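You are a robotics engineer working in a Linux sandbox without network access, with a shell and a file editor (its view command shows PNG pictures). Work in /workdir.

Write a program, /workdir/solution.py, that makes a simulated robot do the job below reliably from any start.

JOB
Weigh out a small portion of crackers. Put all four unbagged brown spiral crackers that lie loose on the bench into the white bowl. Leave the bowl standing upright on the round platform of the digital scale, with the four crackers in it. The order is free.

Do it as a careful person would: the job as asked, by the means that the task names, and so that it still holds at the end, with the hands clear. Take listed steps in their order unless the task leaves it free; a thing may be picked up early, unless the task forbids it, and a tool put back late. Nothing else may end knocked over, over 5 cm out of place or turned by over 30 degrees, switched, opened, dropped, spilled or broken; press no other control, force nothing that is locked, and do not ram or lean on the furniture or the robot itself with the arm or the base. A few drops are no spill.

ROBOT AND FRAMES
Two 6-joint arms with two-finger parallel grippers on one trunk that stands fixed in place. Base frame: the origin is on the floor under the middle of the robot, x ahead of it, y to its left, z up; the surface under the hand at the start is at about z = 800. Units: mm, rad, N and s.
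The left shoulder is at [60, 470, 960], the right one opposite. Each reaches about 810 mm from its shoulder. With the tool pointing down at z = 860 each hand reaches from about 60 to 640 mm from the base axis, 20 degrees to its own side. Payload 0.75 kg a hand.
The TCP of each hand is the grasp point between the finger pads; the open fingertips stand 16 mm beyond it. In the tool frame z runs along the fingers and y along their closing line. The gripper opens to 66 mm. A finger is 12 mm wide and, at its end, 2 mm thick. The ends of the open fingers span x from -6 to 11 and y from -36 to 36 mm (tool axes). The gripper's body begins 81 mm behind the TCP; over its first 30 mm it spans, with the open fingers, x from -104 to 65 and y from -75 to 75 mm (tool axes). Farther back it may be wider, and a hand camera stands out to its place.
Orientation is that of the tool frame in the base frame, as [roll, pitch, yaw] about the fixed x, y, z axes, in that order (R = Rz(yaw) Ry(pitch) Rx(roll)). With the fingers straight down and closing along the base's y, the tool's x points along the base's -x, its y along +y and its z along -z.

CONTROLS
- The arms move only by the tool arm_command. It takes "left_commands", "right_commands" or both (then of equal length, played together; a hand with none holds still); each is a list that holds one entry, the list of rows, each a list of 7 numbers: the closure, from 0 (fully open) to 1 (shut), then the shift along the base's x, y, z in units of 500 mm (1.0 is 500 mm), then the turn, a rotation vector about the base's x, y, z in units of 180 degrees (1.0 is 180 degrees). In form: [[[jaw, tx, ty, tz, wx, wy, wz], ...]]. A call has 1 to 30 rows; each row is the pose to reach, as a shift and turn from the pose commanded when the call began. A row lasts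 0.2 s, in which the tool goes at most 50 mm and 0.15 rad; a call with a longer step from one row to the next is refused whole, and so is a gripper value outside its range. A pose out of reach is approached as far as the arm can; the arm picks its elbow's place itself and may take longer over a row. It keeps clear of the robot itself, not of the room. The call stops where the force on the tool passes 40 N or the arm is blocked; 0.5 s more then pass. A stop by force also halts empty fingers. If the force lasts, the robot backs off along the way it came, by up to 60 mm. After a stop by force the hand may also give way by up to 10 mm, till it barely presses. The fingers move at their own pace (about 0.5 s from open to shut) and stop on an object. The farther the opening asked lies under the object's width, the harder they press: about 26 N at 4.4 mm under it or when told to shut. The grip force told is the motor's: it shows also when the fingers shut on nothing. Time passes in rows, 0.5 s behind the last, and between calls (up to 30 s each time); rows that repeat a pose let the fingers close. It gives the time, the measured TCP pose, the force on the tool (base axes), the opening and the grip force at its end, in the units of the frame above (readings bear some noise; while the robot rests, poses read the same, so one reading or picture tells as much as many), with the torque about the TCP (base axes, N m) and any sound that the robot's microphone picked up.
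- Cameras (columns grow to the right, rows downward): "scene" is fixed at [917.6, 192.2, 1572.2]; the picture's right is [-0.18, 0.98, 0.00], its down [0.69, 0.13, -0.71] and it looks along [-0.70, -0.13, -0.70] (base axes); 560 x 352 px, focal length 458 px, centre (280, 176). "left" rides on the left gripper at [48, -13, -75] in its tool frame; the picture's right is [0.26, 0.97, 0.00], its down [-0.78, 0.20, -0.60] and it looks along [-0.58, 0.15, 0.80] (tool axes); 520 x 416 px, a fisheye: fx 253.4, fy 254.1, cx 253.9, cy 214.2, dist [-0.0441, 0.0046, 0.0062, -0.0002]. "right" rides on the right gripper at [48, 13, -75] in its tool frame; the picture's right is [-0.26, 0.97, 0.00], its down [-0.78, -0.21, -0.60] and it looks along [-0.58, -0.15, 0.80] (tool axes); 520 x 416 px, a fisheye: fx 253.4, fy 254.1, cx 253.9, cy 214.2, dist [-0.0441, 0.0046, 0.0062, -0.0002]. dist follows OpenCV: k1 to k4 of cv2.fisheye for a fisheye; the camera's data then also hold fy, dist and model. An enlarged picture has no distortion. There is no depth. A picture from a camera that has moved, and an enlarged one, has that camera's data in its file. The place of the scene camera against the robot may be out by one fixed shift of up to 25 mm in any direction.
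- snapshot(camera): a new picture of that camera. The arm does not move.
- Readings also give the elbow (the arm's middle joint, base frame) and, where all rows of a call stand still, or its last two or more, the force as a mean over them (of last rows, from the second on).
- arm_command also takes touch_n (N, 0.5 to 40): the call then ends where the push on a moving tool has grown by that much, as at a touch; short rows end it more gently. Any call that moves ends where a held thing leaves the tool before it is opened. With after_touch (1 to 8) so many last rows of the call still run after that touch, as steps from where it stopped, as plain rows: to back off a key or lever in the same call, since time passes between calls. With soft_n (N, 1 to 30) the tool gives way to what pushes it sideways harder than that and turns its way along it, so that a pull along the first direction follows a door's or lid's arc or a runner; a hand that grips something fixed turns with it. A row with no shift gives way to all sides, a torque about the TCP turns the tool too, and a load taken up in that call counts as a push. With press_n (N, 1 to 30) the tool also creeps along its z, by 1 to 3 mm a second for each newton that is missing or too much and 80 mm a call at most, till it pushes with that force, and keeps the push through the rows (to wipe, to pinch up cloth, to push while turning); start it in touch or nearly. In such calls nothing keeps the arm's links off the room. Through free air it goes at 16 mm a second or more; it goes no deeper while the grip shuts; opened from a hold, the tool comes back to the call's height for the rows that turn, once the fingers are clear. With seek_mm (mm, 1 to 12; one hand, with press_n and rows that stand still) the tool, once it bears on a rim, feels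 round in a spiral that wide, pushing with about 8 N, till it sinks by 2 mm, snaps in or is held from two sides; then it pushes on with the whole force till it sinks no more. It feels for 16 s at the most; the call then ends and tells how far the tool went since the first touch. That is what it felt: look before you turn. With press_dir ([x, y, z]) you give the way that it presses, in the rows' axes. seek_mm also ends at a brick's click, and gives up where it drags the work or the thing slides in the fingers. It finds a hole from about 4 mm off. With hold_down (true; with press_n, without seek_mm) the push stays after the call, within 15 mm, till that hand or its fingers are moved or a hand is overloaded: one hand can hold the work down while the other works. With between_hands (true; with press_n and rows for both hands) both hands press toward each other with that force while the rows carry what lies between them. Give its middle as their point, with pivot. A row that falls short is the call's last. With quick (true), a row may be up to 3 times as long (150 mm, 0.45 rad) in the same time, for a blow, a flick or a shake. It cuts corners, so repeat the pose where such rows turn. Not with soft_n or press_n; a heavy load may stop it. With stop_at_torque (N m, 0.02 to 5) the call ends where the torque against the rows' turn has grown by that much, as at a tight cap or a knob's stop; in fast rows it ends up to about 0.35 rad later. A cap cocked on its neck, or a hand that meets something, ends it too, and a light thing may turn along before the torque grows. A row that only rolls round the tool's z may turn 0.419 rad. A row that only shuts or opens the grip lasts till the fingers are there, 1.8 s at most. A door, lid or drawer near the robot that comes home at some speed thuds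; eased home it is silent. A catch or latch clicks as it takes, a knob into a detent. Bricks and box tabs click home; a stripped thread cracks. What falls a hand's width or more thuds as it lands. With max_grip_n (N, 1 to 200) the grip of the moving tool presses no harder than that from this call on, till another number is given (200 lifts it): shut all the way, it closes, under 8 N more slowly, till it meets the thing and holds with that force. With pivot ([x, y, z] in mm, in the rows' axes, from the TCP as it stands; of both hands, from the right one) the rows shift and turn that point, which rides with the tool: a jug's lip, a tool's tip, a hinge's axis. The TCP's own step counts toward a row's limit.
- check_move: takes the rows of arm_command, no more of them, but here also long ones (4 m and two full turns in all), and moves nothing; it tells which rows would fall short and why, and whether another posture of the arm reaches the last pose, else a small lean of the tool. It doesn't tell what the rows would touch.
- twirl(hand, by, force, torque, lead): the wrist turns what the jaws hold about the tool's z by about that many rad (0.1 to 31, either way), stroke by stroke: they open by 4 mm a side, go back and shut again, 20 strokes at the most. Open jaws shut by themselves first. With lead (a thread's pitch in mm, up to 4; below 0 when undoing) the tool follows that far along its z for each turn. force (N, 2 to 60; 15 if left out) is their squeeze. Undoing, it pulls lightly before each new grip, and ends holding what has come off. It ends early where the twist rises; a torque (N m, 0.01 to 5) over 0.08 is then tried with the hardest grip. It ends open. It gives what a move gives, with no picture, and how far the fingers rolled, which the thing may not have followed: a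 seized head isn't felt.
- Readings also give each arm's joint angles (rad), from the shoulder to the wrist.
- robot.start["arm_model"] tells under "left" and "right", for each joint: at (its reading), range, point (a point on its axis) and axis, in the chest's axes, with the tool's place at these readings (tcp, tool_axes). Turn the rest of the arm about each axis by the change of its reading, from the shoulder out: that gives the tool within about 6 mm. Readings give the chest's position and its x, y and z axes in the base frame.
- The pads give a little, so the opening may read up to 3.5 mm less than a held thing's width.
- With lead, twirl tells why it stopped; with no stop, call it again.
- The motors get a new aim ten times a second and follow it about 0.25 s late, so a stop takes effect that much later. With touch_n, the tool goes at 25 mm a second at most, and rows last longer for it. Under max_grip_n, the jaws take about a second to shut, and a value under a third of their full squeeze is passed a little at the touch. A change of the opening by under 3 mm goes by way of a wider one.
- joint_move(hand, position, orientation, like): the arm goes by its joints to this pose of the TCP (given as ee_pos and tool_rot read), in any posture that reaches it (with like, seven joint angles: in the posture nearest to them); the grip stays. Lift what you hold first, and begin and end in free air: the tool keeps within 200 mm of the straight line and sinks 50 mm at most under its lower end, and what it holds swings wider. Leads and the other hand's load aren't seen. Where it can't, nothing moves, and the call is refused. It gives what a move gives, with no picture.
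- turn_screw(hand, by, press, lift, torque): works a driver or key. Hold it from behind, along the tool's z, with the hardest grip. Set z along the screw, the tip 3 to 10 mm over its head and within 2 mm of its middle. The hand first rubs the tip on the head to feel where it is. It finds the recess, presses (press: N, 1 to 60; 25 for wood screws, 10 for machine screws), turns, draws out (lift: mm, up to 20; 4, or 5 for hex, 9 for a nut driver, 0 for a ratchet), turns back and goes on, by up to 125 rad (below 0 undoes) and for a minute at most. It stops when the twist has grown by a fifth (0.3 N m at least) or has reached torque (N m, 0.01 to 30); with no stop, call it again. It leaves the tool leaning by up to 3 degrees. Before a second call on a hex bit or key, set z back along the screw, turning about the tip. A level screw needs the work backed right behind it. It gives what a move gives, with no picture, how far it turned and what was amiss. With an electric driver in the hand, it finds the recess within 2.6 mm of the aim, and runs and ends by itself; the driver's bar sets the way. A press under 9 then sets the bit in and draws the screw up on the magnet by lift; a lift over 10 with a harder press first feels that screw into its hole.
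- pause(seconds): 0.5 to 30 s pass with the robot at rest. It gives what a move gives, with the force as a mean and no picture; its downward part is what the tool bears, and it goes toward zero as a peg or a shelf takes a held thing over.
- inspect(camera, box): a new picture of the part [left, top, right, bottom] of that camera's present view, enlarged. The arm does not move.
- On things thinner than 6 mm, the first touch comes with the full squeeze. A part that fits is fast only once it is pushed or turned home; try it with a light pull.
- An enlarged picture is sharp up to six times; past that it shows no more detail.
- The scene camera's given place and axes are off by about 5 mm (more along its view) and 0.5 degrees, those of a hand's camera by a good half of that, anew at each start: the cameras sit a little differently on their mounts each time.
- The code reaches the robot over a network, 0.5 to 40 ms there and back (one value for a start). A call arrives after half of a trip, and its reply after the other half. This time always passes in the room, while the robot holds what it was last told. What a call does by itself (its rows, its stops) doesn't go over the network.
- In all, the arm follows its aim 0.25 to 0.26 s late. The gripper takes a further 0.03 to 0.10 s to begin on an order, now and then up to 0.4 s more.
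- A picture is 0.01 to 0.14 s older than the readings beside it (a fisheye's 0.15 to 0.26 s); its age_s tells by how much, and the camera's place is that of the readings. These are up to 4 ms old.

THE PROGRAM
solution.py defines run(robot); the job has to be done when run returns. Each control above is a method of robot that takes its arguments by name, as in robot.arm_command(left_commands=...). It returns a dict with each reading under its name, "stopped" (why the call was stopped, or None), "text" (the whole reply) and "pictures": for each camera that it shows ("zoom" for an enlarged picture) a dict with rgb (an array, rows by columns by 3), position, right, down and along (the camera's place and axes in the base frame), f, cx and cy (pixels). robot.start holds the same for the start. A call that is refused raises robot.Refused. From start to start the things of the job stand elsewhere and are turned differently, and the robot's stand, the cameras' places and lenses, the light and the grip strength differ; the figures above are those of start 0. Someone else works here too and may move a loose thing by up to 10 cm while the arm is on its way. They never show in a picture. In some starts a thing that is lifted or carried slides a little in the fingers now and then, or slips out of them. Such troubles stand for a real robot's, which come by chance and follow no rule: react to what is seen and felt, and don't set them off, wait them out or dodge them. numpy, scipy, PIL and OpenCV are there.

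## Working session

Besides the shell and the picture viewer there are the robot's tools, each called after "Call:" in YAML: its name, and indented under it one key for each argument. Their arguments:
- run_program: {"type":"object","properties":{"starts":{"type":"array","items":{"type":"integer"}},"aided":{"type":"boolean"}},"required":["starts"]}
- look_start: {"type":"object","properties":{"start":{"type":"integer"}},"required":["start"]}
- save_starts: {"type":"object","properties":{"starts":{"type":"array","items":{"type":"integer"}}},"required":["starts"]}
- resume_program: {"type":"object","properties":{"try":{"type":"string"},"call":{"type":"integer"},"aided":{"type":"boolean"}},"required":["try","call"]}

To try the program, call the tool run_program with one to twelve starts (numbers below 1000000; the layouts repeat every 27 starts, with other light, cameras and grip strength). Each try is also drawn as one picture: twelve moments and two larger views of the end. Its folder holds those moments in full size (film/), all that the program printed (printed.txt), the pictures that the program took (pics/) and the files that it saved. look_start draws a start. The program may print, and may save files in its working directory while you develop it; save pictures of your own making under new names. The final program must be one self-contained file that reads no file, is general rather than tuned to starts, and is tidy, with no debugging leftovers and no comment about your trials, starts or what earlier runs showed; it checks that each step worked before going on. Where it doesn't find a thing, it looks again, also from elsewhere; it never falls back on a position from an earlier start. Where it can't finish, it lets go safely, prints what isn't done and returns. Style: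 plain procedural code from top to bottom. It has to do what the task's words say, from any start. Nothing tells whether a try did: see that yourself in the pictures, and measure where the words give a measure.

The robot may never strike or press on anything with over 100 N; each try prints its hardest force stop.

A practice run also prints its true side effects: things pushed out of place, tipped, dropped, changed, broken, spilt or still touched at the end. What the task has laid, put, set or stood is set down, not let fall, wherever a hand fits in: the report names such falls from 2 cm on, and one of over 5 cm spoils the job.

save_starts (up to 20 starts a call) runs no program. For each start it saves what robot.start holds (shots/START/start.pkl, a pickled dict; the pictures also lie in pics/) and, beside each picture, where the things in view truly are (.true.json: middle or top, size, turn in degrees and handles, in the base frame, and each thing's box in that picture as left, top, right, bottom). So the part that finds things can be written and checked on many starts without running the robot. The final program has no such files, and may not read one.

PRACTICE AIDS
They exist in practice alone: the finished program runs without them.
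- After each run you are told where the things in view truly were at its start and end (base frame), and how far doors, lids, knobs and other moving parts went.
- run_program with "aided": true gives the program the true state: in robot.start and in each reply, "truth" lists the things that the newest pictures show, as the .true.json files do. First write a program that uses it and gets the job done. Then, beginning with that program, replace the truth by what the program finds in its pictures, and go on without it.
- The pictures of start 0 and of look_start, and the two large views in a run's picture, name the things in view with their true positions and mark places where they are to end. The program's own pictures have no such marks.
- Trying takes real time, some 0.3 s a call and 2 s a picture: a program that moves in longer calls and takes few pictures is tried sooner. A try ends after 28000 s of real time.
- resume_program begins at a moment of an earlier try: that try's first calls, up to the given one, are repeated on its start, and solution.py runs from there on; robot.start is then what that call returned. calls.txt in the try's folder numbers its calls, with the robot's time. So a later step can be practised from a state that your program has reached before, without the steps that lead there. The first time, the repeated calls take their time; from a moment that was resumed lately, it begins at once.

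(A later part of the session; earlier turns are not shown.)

Call:
run_program:
  starts: [3,5,6,7,14,19,22,26]
  aided: true

```text
start 3: the program ran to its end; ended at 600 s after 401 calls; force stops 0; side effects: none; picture: runs/019_start3/film.png
truly, at the start (base frame, mm): spiral cracker middle [440.0, -279.0, 802.0], turned -50.0 degrees; weighing bowl middle [330.0, -148.0, 828.0], turned 176.0 degrees; spiral cracker middle [274.0, -313.0, 803.0], turned -21.0 degrees; spiral cracker middle [404.0, -429.0, 803.0], turned 60.0 degrees; spiral cracker middle [387.0, 264.0, 803.0], turned 0.0 degrees; round scale platform middle [480.0, 20.0, 831.0], turned -90.0 degrees; power key middle [380.0, 1.0, 826.0], slid to -0.0 (shut 0.0, open 2.0); tare key middle [380.0, -22.0, 826.0], slid to -0.0 (shut 0.0, open 2.0); digital scale middle [450.0, 20.0, 814.0], turned -90.0 degrees; bucket lid middle [472.0, -622.0, 981.0], turned -90.0 degrees; see-through lid middle [563.0, -441.0, 806.0], turned -42.0 degrees
truly, at the end (base frame, mm): weighing bowl middle [488.0, 14.0, 864.0], turned 166.0 degrees; spiral cracker middle [475.0, 17.0, 850.0], turned 53.0 degrees; spiral cracker middle [505.0, 8.0, 847.0], turned 48.0 degrees; spiral cracker middle [507.0, 23.0, 851.0], turned -15.0 degrees; round scale platform middle [481.0, 21.0, 831.0], turned -90.0 degrees; bucket lid middle [472.0, -622.0, 981.0], turned -90.0 degrees; round flowered jar middle [469.0, -618.0, 886.0], turned 110.0 degrees; see-through lid middle [563.0, -441.0, 806.0], turned -42.0 degrees
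truly, parts that move: power key slides from 0 (shut) to 2 (open) mm: -0 at the start, -0 to -0 on the way, -0 at the end; tare key slides from 0 (shut) to 2 (open) mm: -0 at the start, -0 to -0 on the way, -0 at the end; tape roll turns from 0 (shut) to 360 (open) degrees: 0 at the start, 0 to 0 on the way, 0 at the end

start 5: the program ran to its end; ended at 317 s after 239 calls; force stops 0; side effects: none; picture: runs/019_start5/film.png
truly, at the start (base frame, mm): spiral cracker middle [467.0, -174.0, 802.0], turned 75.0 degrees; weighing bowl middle [425.0, -46.0, 828.0], turned 95.0 degrees; spiral cracker middle [378.0, -205.0, 803.0], turned 94.0 degrees; spiral cracker middle [277.0, -222.0, 803.0], turned 172.0 degrees; spiral cracker middle [431.0, 238.0, 803.0], turned 92.0 degrees; round scale platform middle [480.0, 120.0, 831.0], turned -90.0 degrees; tare key middle [380.0, 78.0, 826.0], slid to -0.0 (shut 0.0, open 2.0); power key middle [380.0, 101.0, 826.0], slid to -0.0 (shut 0.0, open 2.0); digital scale middle [450.0, 120.0, 814.0], turned -90.0 degrees; label bowl middle [673.0, 193.0, 822.0], turned -90.0 degrees; see-through lid middle [563.0, -341.0, 806.0], turned -42.0 degrees; bucket lid middle [472.0, -522.0, 981.0], turned -90.0 degrees; snack label middle [677.0, 191.0, 810.0], turned -112.0 degrees; tape dispenser middle [723.0, 94.0, 822.0], turned -86.0 degrees; tape roll middle [738.0, 95.0, 833.0], turned to 0.0 degrees (shut 0.0, open 360.0); round flowered jar middle [469.0, -518.0, 886.0], turned 110.0 degrees
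truly, at the end (base frame, mm): spiral cracker middle [482.0, 111.0, 842.0], turned 78.0 degrees; weighing bowl middle [481.0, 119.0, 864.0], turned 102.0 degrees; spiral cracker middle [482.0, 115.0, 847.0], turned 94.0 degrees; spiral cracker middle [474.0, 115.0, 852.0], turned -141.0 degrees; spiral cracker middle [467.0, 129.0, 854.0], turned 103.0 degrees; round scale platform middle [481.0, 119.0, 831.0], turned -89.0 degrees; bucket lid middle [472.0, -522.0, 981.0], turned -90.0 degrees; round flowered jar middle [469.0, -518.0, 886.0], turned 110.0 degrees; see-through lid middle [563.0, -341.0, 806.0], turned -42.0 degrees; power key middle [380.0, 101.0, 826.0], slid to -0.0 (shut 0.0, open 2.0)
truly, parts that move: tare key slides from 0 (shut) to 2 (open) mm: -0 at the start, -0 to -0 on the way, -0 at the end; power key slides from 0 (shut) to 2 (open) mm: -0 at the start, -0 to -0 on the way, -0 at the end; tape roll turns from 0 (shut) to 360 (open) degrees: 0 at the start, 0 to 0 on the way, 0 at the end

start 6: the program ran to its end; ended at 368 s after 278 calls; force stops 0; side effects: none; picture: runs/019_start6/film.png
truly, at the start (base frame, mm): spiral cracker middle [490.0, -3.0, 802.0], turned -116.0 degrees; weighing bowl middle [360.0, 0.0, 828.0], turned -90.0 degrees; spiral cracker middle [266.0, -125.0, 803.0], turned -65.0 degrees; spiral cracker middle [278.0, -218.0, 803.0], turned 53.0 degrees; spiral cracker middle [355.0, 346.0, 803.0], turned -103.0 degrees; round scale platform middle [480.0, 170.0, 831.0], turned -90.0 degrees; tare key middle [380.0, 128.0, 826.0], slid to -0.0 (shut 0.0, open 2.0); power key middle [380.0, 151.0, 826.0], slid to -0.0 (shut 0.0, open 2.0); digital scale middle [450.0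, 170.0, 814.0], turned -90.0 degrees; see-through lid middle [563.0, -291.0, 806.0], turned -42.0 degrees; bucket lid middle [472.0, -472.0, 981.0], turned -90.0 degrees; round flowered jar middle [469.0, -468.0, 886.0], turned 110.0 degrees; zip bag bundle middle [697.0, -109.0, 806.0], turned -91.0 degrees; zip bag middle [713.0, -111.0, 813.0]
truly, at the end (base frame, mm): weighing bowl middle [484.0, 167.0, 864.0], turned -74.0 degrees; spiral cracker middle [480.0, 161.0, 847.0], turned -68.0 degrees; spiral cracker middle [477.0, 157.0, 852.0], turned 88.0 degrees; spiral cracker middle [490.0, 184.0, 852.0], turned -50.0 degrees; round scale platform middle [480.0, 170.0, 831.0], turned -90.0 degrees; bucket lid middle [472.0, -472.0, 981.0], turned -90.0 degrees; round flowered jar middle [469.0, -468.0, 886.0], turned 110.0 degrees; power key middle [380.0, 151.0, 826.0], slid to -0.0 (shut 0.0, open 2.0); tare key middle [380.0, 128.0, 826.0], slid to -0.0 (shut 0.0, open 2.0); digital scale middle [450.0, 170.0, 814.0], turned -90.0 degrees; see-through lid middle [563.0, -291.0, 806.0], turned -42.0 degrees
truly, parts that move: tare key slides from 0 (shut) to 2 (open) mm: -0 at the start, -0 to -0 on the way, -0 at the end; power key slides from 0 (shut) to 2 (open) mm: -0 at the start, -0 to -0 on the way, -0 at the end; tape roll turns from 0 (shut) to 360 (open) degrees: 0 at the start, 0 to 0 on the way, 0 at the end

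start 7: the program ran to its end; ended at 274 s after 209 calls; force stops 0; side effects: none; picture: runs/019_start7/film.png
truly, at the start (base frame, mm): spiral cracker middle [480.0, -175.0, 802.0], turned 166.0 degrees; weighing bowl middle [339.0, -89.0, 828.0], turned -107.0 degrees; spiral cracker middle [446.0, -236.0, 803.0], turned 8.0 degrees; spiral cracker middle [357.0, -333.0, 803.0], turned 25.0 degrees; spiral cracker middle [308.0, 272.0, 803.0], turned -132.0 degrees; round scale platform middle [480.0, 70.0, 831.0], turned -90.0 degrees; power key middle [380.0, 51.0, 826.0], slid to -0.0 (shut 0.0, open 2.0); tare key middle [380.0, 28.0, 826.0], slid to -0.0 (shut 0.0, open 2.0); digital scale middle [450.0, 70.0, 814.0], turned -90.0 degrees; snack label middle [665.0, 147.0, 809.0], turned -80.0 degrees; label bowl middle [672.0, 143.0, 822.0], turned -90.0 degrees; snack label middle [676.0, 141.0, 810.0], turned -112.0 degrees; label backing middle [676.0, 141.0, 810.0], turned -112.0 degrees; bucket lid middle [472.0, -572.0, 981.0], turned -90.0 degrees; cheese stick bag middle [601.0, 334.0, 813.0], turned 132.0 degrees; tape dispenser middle [723.0, 44.0, 822.0], turned -86.0 degrees
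truly, at the end (base frame, mm): spiral cracker middle [476.0, 59.0, 842.0], turned 173.0 degrees; weighing bowl middle [484.0, 66.0, 864.0], turned -109.0 degrees; spiral cracker middle [481.0, 63.0, 847.0], turned 35.0 degrees; spiral cracker middle [481.0, 66.0, 853.0], turned 44.0 degrees; spiral cracker middle [490.0, 83.0, 853.0], turned -55.0 degrees; round scale platform middle [480.0, 69.0, 831.0], turned -90.0 degrees; bucket lid middle [472.0, -572.0, 981.0], turned -90.0 degrees; round flowered jar middle [469.0, -568.0, 886.0], turned 110.0 degrees; see-through lid middle [563.0, -391.0, 806.0], turned -42.0 degrees
truly, parts that move: power key slides from 0 (shut) to 2 (open) mm: -0 at the start, -0 to -0 on the way, -0 at the end; tare key slides from 0 (shut) to 2 (open) mm: -0 at the start, -0 to -0 on the way, -0 at the end; tape roll turns from 0 (shut) to 360 (open) degrees: 0 at the start, 0 to 0 on the way, 0 at the end

start 14: the program ran to its end; ended at 338 s after 262 calls; force stops 0; side effects: none; picture: runs/019_start14/film.png
truly, at the start (base frame, mm): spiral cracker middle [541.0, -94.0, 802.0], turned 26.0 degrees; weighing bowl middle [394.0, -69.0, 828.0], turned -64.0 degrees; spiral cracker middle [321.0, -246.0, 803.0], turned 159.0 degrees; spiral cracker middle [425.0, -222.0, 803.0], turned -166.0 degrees; spiral cracker middle [501.0, 274.0, 803.0], turned 124.0 degrees; round scale platform middle [530.0, 120.0, 831.0], turned -90.0 degrees; tare key middle [430.0, 78.0, 826.0], slid to -0.0 (shut 0.0, open 2.0); power key middle [430.0, 101.0, 826.0], slid to -0.0 (shut 0.0, open 2.0); digital scale middle [500.0, 120.0, 814.0], turned -90.0 degrees; bucket lid middle [522.0, -522.0, 981.0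], turned -90.0 degrees; see-through lid middle [613.0, -341.0, 806.0], turned -42.0 degrees; round flowered jar middle [519.0, -518.0, 886.0], turned 110.0 degrees
truly, at the end (base frame, mm): spiral cracker middle [538.0, 112.0, 847.0], turned 66.0 degrees; weighing bowl middle [535.0, 117.0, 864.0], turned -42.0 degrees; spiral cracker middle [526.0, 109.0, 852.0], turned -127.0 degrees; spiral cracker middle [542.0, 112.0, 857.0], turned 157.0 degrees; round scale platform middle [531.0, 119.0, 831.0], turned -90.0 degrees; bucket lid middle [522.0, -522.0, 981.0], turned -90.0 degrees; round flowered jar middle [519.0, -518.0, 886.0], turned 110.0 degrees; power key middle [430.0, 101.0, 826.0], slid to -0.0 (shut 0.0, open 2.0)
truly, parts that move: tare key slides from 0 (shut) to 2 (open) mm: -0 at the start, -0 to -0 on the way, -0 at the end; power key slides from 0 (shut) to 2 (open) mm: -0 at the start, -0 to -0 on the way, -0 at the end; tape roll turns from 0 (shut) to 360 (open) degrees: 0 at the start, 0 to 0 on the way, 0 at the end; left stock cupboard door turns from 0 (shut) to 108 (open) degrees: 0 at the start, 0 to 0 on the way, 0 at the end; right stock cupboard door turns from 0 (shut) to 108 (open) degrees: 0 at the start, 0 to 0 on the way, 0 at the end

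start 19: the program ran to its end; ended at 404 s after 297 calls; force stops 2, the hardest at 40 N; side effects: spiral cracker was let fall 2 cm into its place; picture: runs/019_start19/film.png
truly, at the start (base frame, mm): spiral cracker middle [548.0, -97.0, 802.0], turned 118.0 degrees; weighing bowl middle [410.0, 0.0, 828.0], turned -90.0 degrees; spiral cracker middle [403.0, -113.0, 803.0], turned 20.0 degrees; spiral cracker middle [357.0, -253.0, 803.0], turned -166.0 degrees; spiral cracker middle [426.0, 343.0, 803.0], turned -92.0 degrees; round scale platform middle [530.0, 170.0, 831.0], turned -90.0 degrees; power key middle [430.0, 151.0, 826.0], slid to -0.0 (shut 0.0, open 2.0); tare key middle [430.0, 128.0, 826.0], slid to -0.0 (shut 0.0, open 2.0); digital scale middle [500.0, 170.0, 814.0], turned -90.0 degrees; bucket lid middle [522.0, -472.0, 981.0], turned -90.0 degrees; round flowered jar middle [519.0, -468.0, 886.0], turned 110.0 degrees; black strap middle [606.0, -814.0, 804.0], its own corners [[671.0, -812.0, 801.0], [658.0, -785.0, 801.0], [572.0, -776.0, 803.0], [599.0, -778.0, 805.0]], 90% lying open; small black cloth middle [633.0, -773.0, 802.0], its own corners [[594.0, -746.0, 801.0], [614.0, -811.0, 805.0], [672.0, -801.0, 803.0], [652.0, -734.0, 803.0]], 100% lying open; loose canister lid middle [603.0, -945.0, 806.0], turned -82.0 degrees
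truly, at the end (base frame, mm): spiral cracker middle [535.0, 159.0, 848.0], turned 106.0 degrees; weighing bowl middle [535.0, 171.0, 864.0], turned -71.0 degrees; spiral cracker middle [530.0, 169.0, 842.0], turned 55.0 degrees; spiral cracker middle [531.0, 184.0, 849.0], turned -122.0 degrees; spiral cracker middle [531.0, 181.0, 856.0], turned -49.0 degrees; round scale platform middle [531.0, 169.0, 831.0], turned -90.0 degrees; bucket lid middle [522.0, -472.0, 981.0], turned -90.0 degrees; round flowered jar middle [519.0, -468.0, 886.0], turned 110.0 degrees; power key middle [430.0, 151.0, 826.0], slid to -0.0 (shut 0.0, open 2.0); tare key middle [430.0, 128.0, 826.0], slid to -0.0 (shut 0.0, open 2.0); digital scale middle [500.0, 170.0, 814.0], turned -90.0 degrees
truly, parts that move: power key slides from 0 (shut) to 2 (open) mm: -0 at the start, -0 to -0 on the way, -0 at the end; tare key slides from 0 (shut) to 2 (open) mm: -0 at the start, -0 to -0 on the way, -0 at the end; right stock cupboard door turns from 0 (shut) to 108 (open) degrees: 0 at the start, 0 to 0 on the way, 0 at the end; left stock cupboard door turns from 0 (shut) to 108 (open) degrees: 0 at the start, 0 to 0 on the way, 0 at the end; tape roll turns from 0 (shut) to 360 (open) degrees: 0 at the start, 0 to 0 on the way, 0 at the end

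start 22: the program ran to its end; ended at 336 s after 252 calls; force stops 0; side effects: none; picture: runs/019_start22/film.png
truly, at the start (base frame, mm): spiral cracker middle [537.0, -81.0, 802.0], turned 7.0 degrees; weighing bowl middle [418.0, -31.0, 828.0], turned -85.0 degrees; spiral cracker middle [422.0, -164.0, 803.0], turned 31.0 degrees; spiral cracker middle [413.0, -243.0, 803.0], turned 0.0 degrees; spiral cracker middle [337.0, 290.0, 803.0], turned -52.0 degrees; round scale platform middle [530.0, 120.0, 831.0], turned -90.0 degrees; power key middle [430.0, 101.0, 826.0], slid to -0.0 (shut 0.0, open 2.0); tare key middle [430.0, 78.0, 826.0], slid to -0.0 (shut 0.0, open 2.0); digital scale middle [500.0, 120.0, 814.0], turned -90.0 degrees; bucket lid middle [522.0, -522.0, 981.0], turned -90.0 degrees; see-through lid middle [613.0, -341.0, 806.0], turned -42.0 degrees
truly, at the end (base frame, mm): spiral cracker middle [524.0, 116.0, 853.0], turned 42.0 degrees; weighing bowl middle [530.0, 121.0, 864.0], turned -73.0 degrees; spiral cracker middle [524.0, 117.0, 848.0], turned 48.0 degrees; spiral cracker middle [537.0, 119.0, 858.0], turned -47.0 degrees; round scale platform middle [531.0, 119.0, 831.0], turned -90.0 degrees; bucket lid middle [522.0, -522.0, 981.0], turned -90.0 degrees; round flowered jar middle [519.0, -518.0, 886.0], turned 110.0 degrees; power key middle [430.0, 101.0, 826.0], slid to -0.0 (shut 0.0, open 2.0)
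truly, parts that move: power key slides from 0 (shut) to 2 (open) mm: -0 at the start, -0 to -0 on the way, -0 at the end; tare key slides from 0 (shut) to 2 (open) mm: -0 at the start, -0 to -0 on the way, -0 at the end; tape roll turns from 0 (shut) to 360 (open) degrees: 0 at the start, 0 to 0 on the way, 0 at the end; left stock cupboard door turns from 0 (shut) to 108 (open) degrees: 0 at the start, 0 to 0 on the way, 0 at the end

start 26: the program ran to its end; ended at 382 s after 277 calls; force stops 0; side effects: none; picture: runs/019_start26/film.png
truly, at the start (base frame, mm): spiral cracker middle [497.0, -149.0, 802.0], turned 11.0 degrees; weighing bowl middle [360.0, -50.0, 828.0], turned -90.0 degrees; spiral cracker middle [322.0, -192.0, 803.0], turned -67.0 degrees; spiral cracker middle [283.0, -336.0, 803.0], turned 144.0 degrees; spiral cracker middle [334.0, 297.0, 803.0], turned -153.0 degrees; round scale platform middle [480.0, 120.0, 831.0], turned -90.0 degrees; power key middle [380.0, 101.0, 826.0], slid to -0.0 (shut 0.0, open 2.0); tare key middle [380.0, 78.0, 826.0], slid to -0.0 (shut 0.0, open 2.0); digital scale middle [450.0, 120.0, 814.0], turned -90.0 degrees; see-through lid middle [563.0, -341.0, 806.0], turned -42.0 degrees; bucket lid middle [472.0, -522.0, 981.0], turned -90.0 degrees; label bowl middle [673.0, 193.0, 822.0], turned -90.0 degrees; snack label middle [666.0, 197.0, 809.0], turned -80.0 degrees; snack label middle [677.0, 191.0, 810.0], turned -112.0 degrees; label backing middle [677.0, 191.0, 810.0], turned -112.0 degrees; round flowered jar middle [469.0, -518.0, 886.0], turned 110.0 degrees
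truly, at the end (base frame, mm): spiral cracker middle [480.0, 108.0, 847.0], turned 41.0 degrees; weighing bowl middle [487.0, 114.0, 864.0], turned -77.0 degrees; spiral cracker middle [485.0, 109.0, 852.0], turned 111.0 degrees; spiral cracker middle [490.0, 112.0, 858.0], turned -65.0 degrees; round scale platform middle [481.0, 119.0, 831.0], turned -90.0 degrees; bucket lid middle [472.0, -522.0, 981.0], turned -90.0 degrees; round flowered jar middle [469.0, -518.0, 886.0], turned 110.0 degrees; see-through lid middle [563.0, -341.0, 806.0], turned -42.0 degrees; power key middle [380.0, 101.0, 826.0], slid to -0.0 (shut 0.0, open 2.0); tare key middle [380.0, 78.0, 826.0], slid to -0.0 (shut 0.0, open 2.0); digital scale middle [450.0, 120.0, 814.0], turned -90.0 degrees
truly, parts that move: power key slides from 0 (shut) to 2 (open) mm: -0 at the start, -0 to -0 on the way, -0 at the end; tare key slides from 0 (shut) to 2 (open) mm: -0 at the start, -0 to -0 on the way, -0 at the end; tape roll turns from 0 (shut) to 360 (open) degrees: 0 at the start, 0 to 0 on the way, 0 at the end
```

```bash
cd /workdir/dev; ls; python3 rep.py 019
```

```text
ba.pkl
ba.py
bowlprof.py
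build.sh
common.py
core.py
ds.py
ed.py
fing.py
jm.py
mont.py
p.sh
p1_head.py
p2_vision.py
p3_pose.py
p4_motion.old
p4_motion.py
p5_job.old
p5_job.py
p9_dev.py
pic.py
pnp.py
rep.py
sb.sh
t2.py
t_edge.py
t_fp.py
t_held.py
t_lag.py
t_pad.py
t_pad2.py
t_pad3.py
t_plan.py
t_q.py
t_q2.py
t_q3.py
t_q4.py
t_q5.py
t_tau.py
t_tip.py
t_tip2.py
t_vis.py
t_x1.py
t_x2.py
t_x2b.py
t_x4.py
t_x4b.py
t_x5.py
t_x6.py
tex.py
x1.py
x2.py
x3.py
x4.py
x5.py
x6.py
019_start3 402 35r:39.4/5 70r:35.6/3 100r:45.1/3 133r:1.9/33 183l:38.3/4 248r:1.9/34 310r:35.4/4 375r:3.0/33
      bowl off [ 7. -7. 33.] 0 slides 1 touch ['2.4', '2.', '0.3', '0.3', '-0.4', '1.3', '2.7', '1.2', '-1.3']
     73 Setback: stopped in row 3 (right hand): the held thing left the tool; the commanded pose is now the measured o
     160 Setback: the cracker isn't where it was last seen
     401 Not done: only 3 of the 4 crackers are known to be in the bowl.
019_start5 240 36r:39.6/2 68r:34.9/5 128r:40.7/4 165l:38.5/5 196l:4.0/33
      bowl off [ 0.  0. 33.] 0 slides 1 touch ['2.2', '1.9', '2.5', '3.4', '4.6', '-3.']
     239 Done: the bowl stands on the scale with the four crackers in it.
019_start6 279 91r:39.4/3 125r:35.3/2 182r:40.3/3 215l:2.6/24 261l:36.5/3
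      bowl off [ 4. -3. 33.] 0 slides 3 touch ['1.2', '3.7', '2.7', '2.2', '2.3', '3.', '-0.4', '3.1']
     278 Done: the bowl stands on the scale with the four crackers in it.
019_start7 210 36r:43.2/4 71r:35.4/4 107r:40.8/5 139l:3.3/33 191l:36.0/5
      bowl off [ 4. -3. 33.] 0 slides 0 touch ['2.6', '1.8', '2.', '-1.3', '1.2']
     209 Done: the bowl stands on the scale with the four crackers in it.
019_start14 263 66r:45.2/2 98r:38.6/6 156r:34.9/4 188l:3.0/33 244l:36.0/4
      bowl off [ 4. -2. 33.] 0 slides 2 touch ['-2.3', '3.', '2.1', '1.5', '1.9', '-0.8', '2.2']
     262 Done: the bowl stands on the scale with the four crackers in it.
019_start19 298 64r:35.4/2 130r:39.4/4 165r:43.9/3 194r:40.5/4 226l:3.4/20 280l:35.7/3
      bowl off [ 4.  2. 33.] 0 slides 2 touch ['2.3', '1.1', '-1.', '1.', '1.4', '0.9', '0.1', '1.8']
     169 Setback: the cracker isn't held across its width
     294 Setback: stopped in row 5 (left hand): the force on the tool passed its limit at 40 N (the readings are from a
     295 Setback: stopped in row 5 (left hand): the force on the tool passed its limit at 40 N (the readings are from a
     297 Done: the bowl stands on the scale with the four crackers in it.
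019_start22 253 68r:35.2/5 101r:40.4/2 138r:39.6/2 172l:2.4/33 235l:37.2/2
      bowl off [-1.  2. 33.] 0 slides 2 touch ['1.4', '3.2', '3.5', '2.7', '0.2', '4.3', '3.9']
     252 Done: the bowl stands on the scale with the four crackers in it.
019_start26 278 37r:35.3/2 77r:39.5/4 137r:40.9/2 169l:2.1/23 215l:0.0/1 260l:38.5/3
      bowl off [ 6. -5. 33.] 0 slides 2 touch ['1.', '2.2', '1.2', '1.3', '0.3', '1.5', '2.', '1.1']
     215 Setback: the cracker isn't held across its width
     277 Done: the bowl stands on the scale with the four crackers in it.
```

```bash
cd /workdir/dev; cat build.sh; cat p1_head.py; cat p4_motion.py
```

```text
cd /workdir/dev; cat p1_head.py p2_vision.py p3_pose.py p4_motion.py p5_job.py > core.py
if [ "$1" = final ]; then cp core.py ../solution.py; else cat core.py $2 p9_dev.py > ../solution.py; fi
python3 -m py_compile ../solution.py
"""Puts the four loose spiral crackers into the white bowl and stands the bowl on the scale.

Lengths are in mm and angles in rad, in the base frame. A pose is [x, y, z, lean_x, lean_y, yaw]:
the tool points down, is turned by yaw about the vertical and is then leant by that rotation vector.
The dict w holds the robot, its latest readings and all that has been seen.
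"""
import cv2
import numpy as np
from scipy import ndimage, signal, sparse
from scipy.spatial.transform import Rotation

# The things.
BENCH = 800.0
STOCK_DEPTH = 380.0  # the bagged stock lies farther than this from the bench's near edge
CRACKERS = 4
CRACKER_HEIGHT = 5.0
BOWL_RADIUS, BOWL_HEIGHT, BOWL_FLOOR = 67.5, 57.0, 6.0
BOWL_WALL = ([3, 12, 25, 40, 57], [42, 52, 60, 65, 68])  # heights, outer radii
PINCH_HEIGHT, WALL_SLOPE, RIM_GAP = 35.0, 0.2, 30.0  # how the fingers take the bowl's wall
PLATFORM_RADIUS, PLATFORM_TOP, SCALE_TOP = 58.5, BENCH + 36, BENCH + 29
CENTRED = 13.0  # within this of the platform's middle, the bowl's whole foot is on it
SCALE_KEYS = np.array([[100.0, 19.0], [100.0, 42.0]])  # red, blue; from the platform's middle
JAR_RADIUS, LID_RADIUS, LID_LEVEL = 88.0, 130.0, BENCH + 172

# The robot.
SIDE = {"left": 1, "right": -1}
OTHER = {"left": "right", "right": "left"}
SHOULDER = {hand: np.array([60.0, 470.0 * side, 960.0]) for hand, side in SIDE.items()}
LINK, WRIST, REACH = 303.0, 200.0, 596.0
TIP, OPEN = 16.0, 66.0
PAD = 4.5  # the middle of a fingertip, along the tool's x
TIP_CORNER, CORNERS_APART = np.array([8.4, 0, TIP]), 65.5  # the open tips' corners next to the camera
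LIGHT_GRIP, FULL_GRIP = 3, 200  # N; with the light grip the fingers also shut slowly
GRASP_LEAN = -0.05  # a cracker's edge is so low that only nearly upright fingers catch it
SLIDING_GAP = 14.0  # both fingertips fit on top of a cracker
DOWN = Rotation.from_euler("xyz", [np.pi, 0, np.pi])
HIGH = BENCH + 265  # at this height the fingers pass over everything
EASY, HARD = 3.0, 12.0  # costs of a step: no better way is looked for below the one, any way above the other
WORK_AREA = ((120, -780), (720, 780))


# ---------------------------------------------------------------- room and reach

def finger_points(gap, side):
    """Points on the edges of one finger, in the tool frame."""
    return np.array([[x, side * (gap / 2 + out), z] for z in np.linspace(TIP, -81, 13)
                     for grown in [min((TIP - z) / 58, 1)]
                     for x in (-3 - 14 * grown, PAD, 11 + 15 * grown) for out in (0, 3 + 22 * grown)])


def wrist_and_elbow(hand, poses):
    wrist = backed(poses, WRIST)[:, :3]
    span = wrist - SHOULDER[hand]
    length = np.linalg.norm(span, axis=1)
    rise = np.arcsin(span[:, 2] / length) + np.arccos(np.minimum(length / (2 * LINK), 1))
    upper = direction(bearing(hand, wrist)) * np.cos(rise)[:, None] + np.outer(np.sin(rise), [0, 0, 1])
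    return wrist, SHOULDER[hand] + LINK * upper


def reachable(hand, poses):
    wrist, elbow = wrist_and_elbow(hand, poses)
    straight = ((wrist - elbow) * (poses[:, :3] - wrist)).sum(1) / (LINK * WRIST)
    return ((np.linalg.norm(wrist - SHOULDER[hand], axis=1) < REACH) & (apart(wrist, SHOULDER[hand]) > 165)
            & (straight < 0.9) & (abs(poses[:, 5] - bearing(hand, wrist)) < 2.3))


def raised(hand, pose, z):
    """The pose lifted to z, and drawn in as far as the arm's length asks."""
    pose = shifted(pose, [0, 0, max(z - pose[2], 0)])
    wrist = backed(pose, WRIST)[:3]
    limit = np.sqrt(REACH ** 2 - (wrist[2] - SHOULDER[hand][2]) ** 2)
    return shifted(pose, -direction(bearing(hand, wrist)) * max(apart(wrist, SHOULDER[hand]) - limit, 0))


def outside(*excesses):
    """Signed distance to a shape, from how far a point lies beyond each of its bounds."""
    excess = np.stack(np.broadcast_arrays(*excesses))
    return np.linalg.norm(np.maximum(excess, 0), axis=0) + np.minimum(excess.max(0), 0)


def on_scale(w, points):
    """Points in the scale's own axes: from the platform's middle towards the panel, and across."""
    return (points - w["platform"]) @ direction(w["panel"] + np.array([0, np.pi / 2])).T


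def beside_scale(w, points):
    local = on_scale(w, points)
    return outside(abs(local[..., 0] - 30) - 85, abs(local[..., 1]) - 52) - 10


def room(w, hand, poses, gap, bowl="solid", crackers=()):
    """For each pose, the least distance from hand and forearm to the things, less a margin for each."""
    body = ([[x, y, -93, 16] for x in (-17, 17) for y in np.linspace(-62, 62, 7)]
            + [[-77, 0, -112, 36], [48, -13 * SIDE[hand], -82, 17]] + [[0, 0, z, 42] for z in (-135, -165, -200)])
    fingers = np.vstack([finger_points(gap, side) for side in (1, -1)])
    local = np.vstack([fingers, np.array(body)[:, :3]])
    wrist, elbow = wrist_and_elbow(hand, poses)
    forearm = wrist[:, None] + np.linspace(0.15, 1, 6)[:, None] * (elbow - wrist)[:, None]
    points = np.einsum("nij,kj->nki", rotation(poses).as_matrix(), local) + poses[:, None, :3]
    points = np.concatenate([points, forearm], 1)
    radii = np.r_[np.zeros(len(fingers)), np.array(body)[:, 3], np.full(6, 40)]
    z = points[..., 2]
    gaps = [np.full(z.shape, 200.0)]
    if w["jar"] is not None:
        out = apart(points, w["jar"])
        gaps += [outside(out - LID_RADIUS, abs(z - LID_LEVEL - 5) - 20) - 18,
                 outside(out - JAR_RADIUS, z - LID_LEVEL) - 8]
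    if w["platform"] is not None:
        gaps += [outside(beside_scale(w, points) - 2, z - SCALE_TOP),
                 outside(apart(points, w["platform"]) - PLATFORM_RADIUS - 2, z - PLATFORM_TOP)]
        gaps += [outside(apart(on_scale(w, points), key) - 16, z - SCALE_TOP - 12) for key in SCALE_KEYS]
    if w["bowl"] is not None and bowl != "held":
        out = apart(points, w["bowl"]) - np.interp(z - w["bowl"][2], *BOWL_WALL)
        gaps.append(outside(out if bowl == "solid" else abs(out + 1.5) - 1.5, z - w["bowl"][2] - BOWL_HEIGHT) - 4)
    gaps += [outside(apart(points, middle) - 27, z - middle[2] - 15) for middle in crackers]
    return (np.min(gaps, axis=0) - radii).min(1)


def pose_costs(w, hand, poses, backs, gap, **things):
    """How cramped each pose and the way to it along the fingers is; infinite where it can't be done."""
    usable = np.all([reachable(hand, backed(poses, back)) for back in backs], axis=0)
    costs = np.full(len(poses), np.inf)
    if usable.any():
        least = np.min([room(w, hand, backed(poses[usable], back), gap, **things) for back in backs], axis=0)
        costs[usable] = np.where(least > -3, (np.maximum(12 - least, 0) / 4) ** 2, np.inf)
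    return costs + 0.3 * (poses[:, 5] - bearing(hand, poses)) ** 2


# ---------------------------------------------------------------- moving

def send(w, hand, poses, **options):
    """Plays poses as rows. Raises RuntimeError if the call is stopped."""
    w["active"], start = hand, w["aim"][hand]
    rows = np.column_stack([np.full(len(poses), 1 - w["gap"][hand] / OPEN), (poses[:, :3] - start[:3]) / 500,
                            (rotation(poses) * rotation(start).inv()).as_rotvec() / np.pi])
    w["read"] = w["robot"].arm_command(**{hand + "_commands": [rows.tolist()]}, **options)
    if w["read"]["stopped"]:
        w["aim"][hand] = read_pose(w, hand)
        raise RuntimeError(w["read"]["stopped"])
    w["aim"][hand] = poses[-1]


def drive(w, hand, change, stride):
    """Changes the commanded pose, easing in and out, by about stride mm a row."""
    count = int(np.ceil(max(np.linalg.norm(change[:3]) / stride,
                            (np.linalg.norm(change[3:5]) + abs(change[5])) / 0.1, 1)))
    share = np.arange(1, count + 1) / count
    share = np.r_[share - 0.4 * np.sin(2 * np.pi * share) / (2 * np.pi), 1]
    poses = w["aim"][hand] + np.outer(share, change)
    for first in range(0, len(poses), 20):
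        send(w, hand, poses[first:first + 20])


def move(w, hand, goal, stride=32.0):
    """Goes to a pose, to within the joints' lag."""
    drive(w, hand, goal + read_pose(w, hand) - true_pose(w, hand) - w["aim"][hand], stride)


def home_in(w, hand, goal, stride=12.0):
    """Goes by what is still missing, which takes the lag out once the joints keep their direction."""
    drive(w, hand, goal - true_pose(w, hand), stride)


def rise(w, hand, z, stride):
    """Lifts the hand till it truly is at this height."""
    goal = raised(hand, true_pose(w, hand), z)
    for _ in range(4):
        if true_pose(w, hand)[2] < z - 4:
            home_in(w, hand, goal, stride)


def travel(w, hand, goal, stride=32.0):
    """Goes to a pose by the lowest route that has room."""
    here = true_pose(w, hand)
    routes = [[goal]]
    for z in np.linspace(max(here[2], goal[2]), max(here[2], goal[2], HIGH), 4):
        up, over = raised(hand, here, z), raised(hand, goal, z)
        middle = (up[:3] + over[:3]) / 2
        turning = [raised(hand, np.r_[middle, end[3:]], z) for end in (up, over)]
        routes += [[up, over, goal], [up, *turning, over, goal]]
    gap = w["read"][hand + "_finger_gap"]
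    enough = min(room(w, hand, np.array([here, goal]), gap).min() - 1, 15)
    least = [room(w, hand, np.vstack([np.linspace(a, b, 20) for a, b in zip([here] + route, route)]), gap).min()
             for route in routes]
    for pose in routes[np.argmax(np.minimum(least, enough))]:
        if not np.allclose(pose, here, rtol=0, atol=[3, 3, 3, 0.02, 0.02, 0.02]):
            move(w, hand, pose, stride)
            here = pose


def settle(w, hand, pose, **options):
    """Commands a pose close by and rests there; returns the upward force read on the hand."""
    send(w, hand, np.tile(pose, (3, 1)), **options)
    return w["read"].get(hand + "_mean force", w["read"][hand + "_wrist_force"])[2]


def set_gap(w, hand, gap, grip=FULL_GRIP):
    w["gap"][hand] = min(gap, OPEN)
    settle(w, hand, w["aim"][hand], max_grip_n=grip)
    return w["read"][hand + "_finger_gap"]


def touch_down(w, hand, goal):
    """Sinks on to a pose till the hand stops following; returns the pose at which it is borne."""
    for height in (15, 8):
        home_in(w, hand, shifted(goal, [0, 0, height]), 5.0)
    lags, frictions = [read_pose(w, hand)[2] - w["aim"][hand][2]], []
    while true_pose(w, hand)[2] > goal[2] - 14 and len(lags) < 45:
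        force = settle(w, hand, shifted(w["aim"][hand], [0, 0, -1.5]))
        lags.append(read_pose(w, hand)[2] - w["aim"][hand][2])
        friction = max(np.median(frictions), 5.5) if frictions else 8.5
        if lags[-1] - min(lags[-4:]) > 1.2 and force > friction + 3.5:
            return true_pose(w, hand)
        if lags[-1] - lags[-2] < 0.4:
            frictions.append(force)
    raise RuntimeError("the hand met nothing on its way down")


def ease_off(w, hand, wanted):
    """Lets the shoulder take the arm's weight back till the force reads as wanted, without lifting the hand."""
    level, force = read_pose(w, hand)[2], settle(w, hand, w["aim"][hand])
    for _ in range(6):
        if force > wanted + 1.5 and read_pose(w, hand)[2] < level + 0.4:
            force = settle(w, hand, swung(hand, w["aim"][hand], min(0.0016 * (force - wanted), 0.02)))


def park(w, hand):
    rest = np.array([250, 420 * SIDE[hand], HIGH + 15, 0, 0, -0.2 * SIDE[hand]])
    if np.linalg.norm((true_pose(w, hand) - rest)[:3]) > 40:
        travel(w, hand, rest)
```

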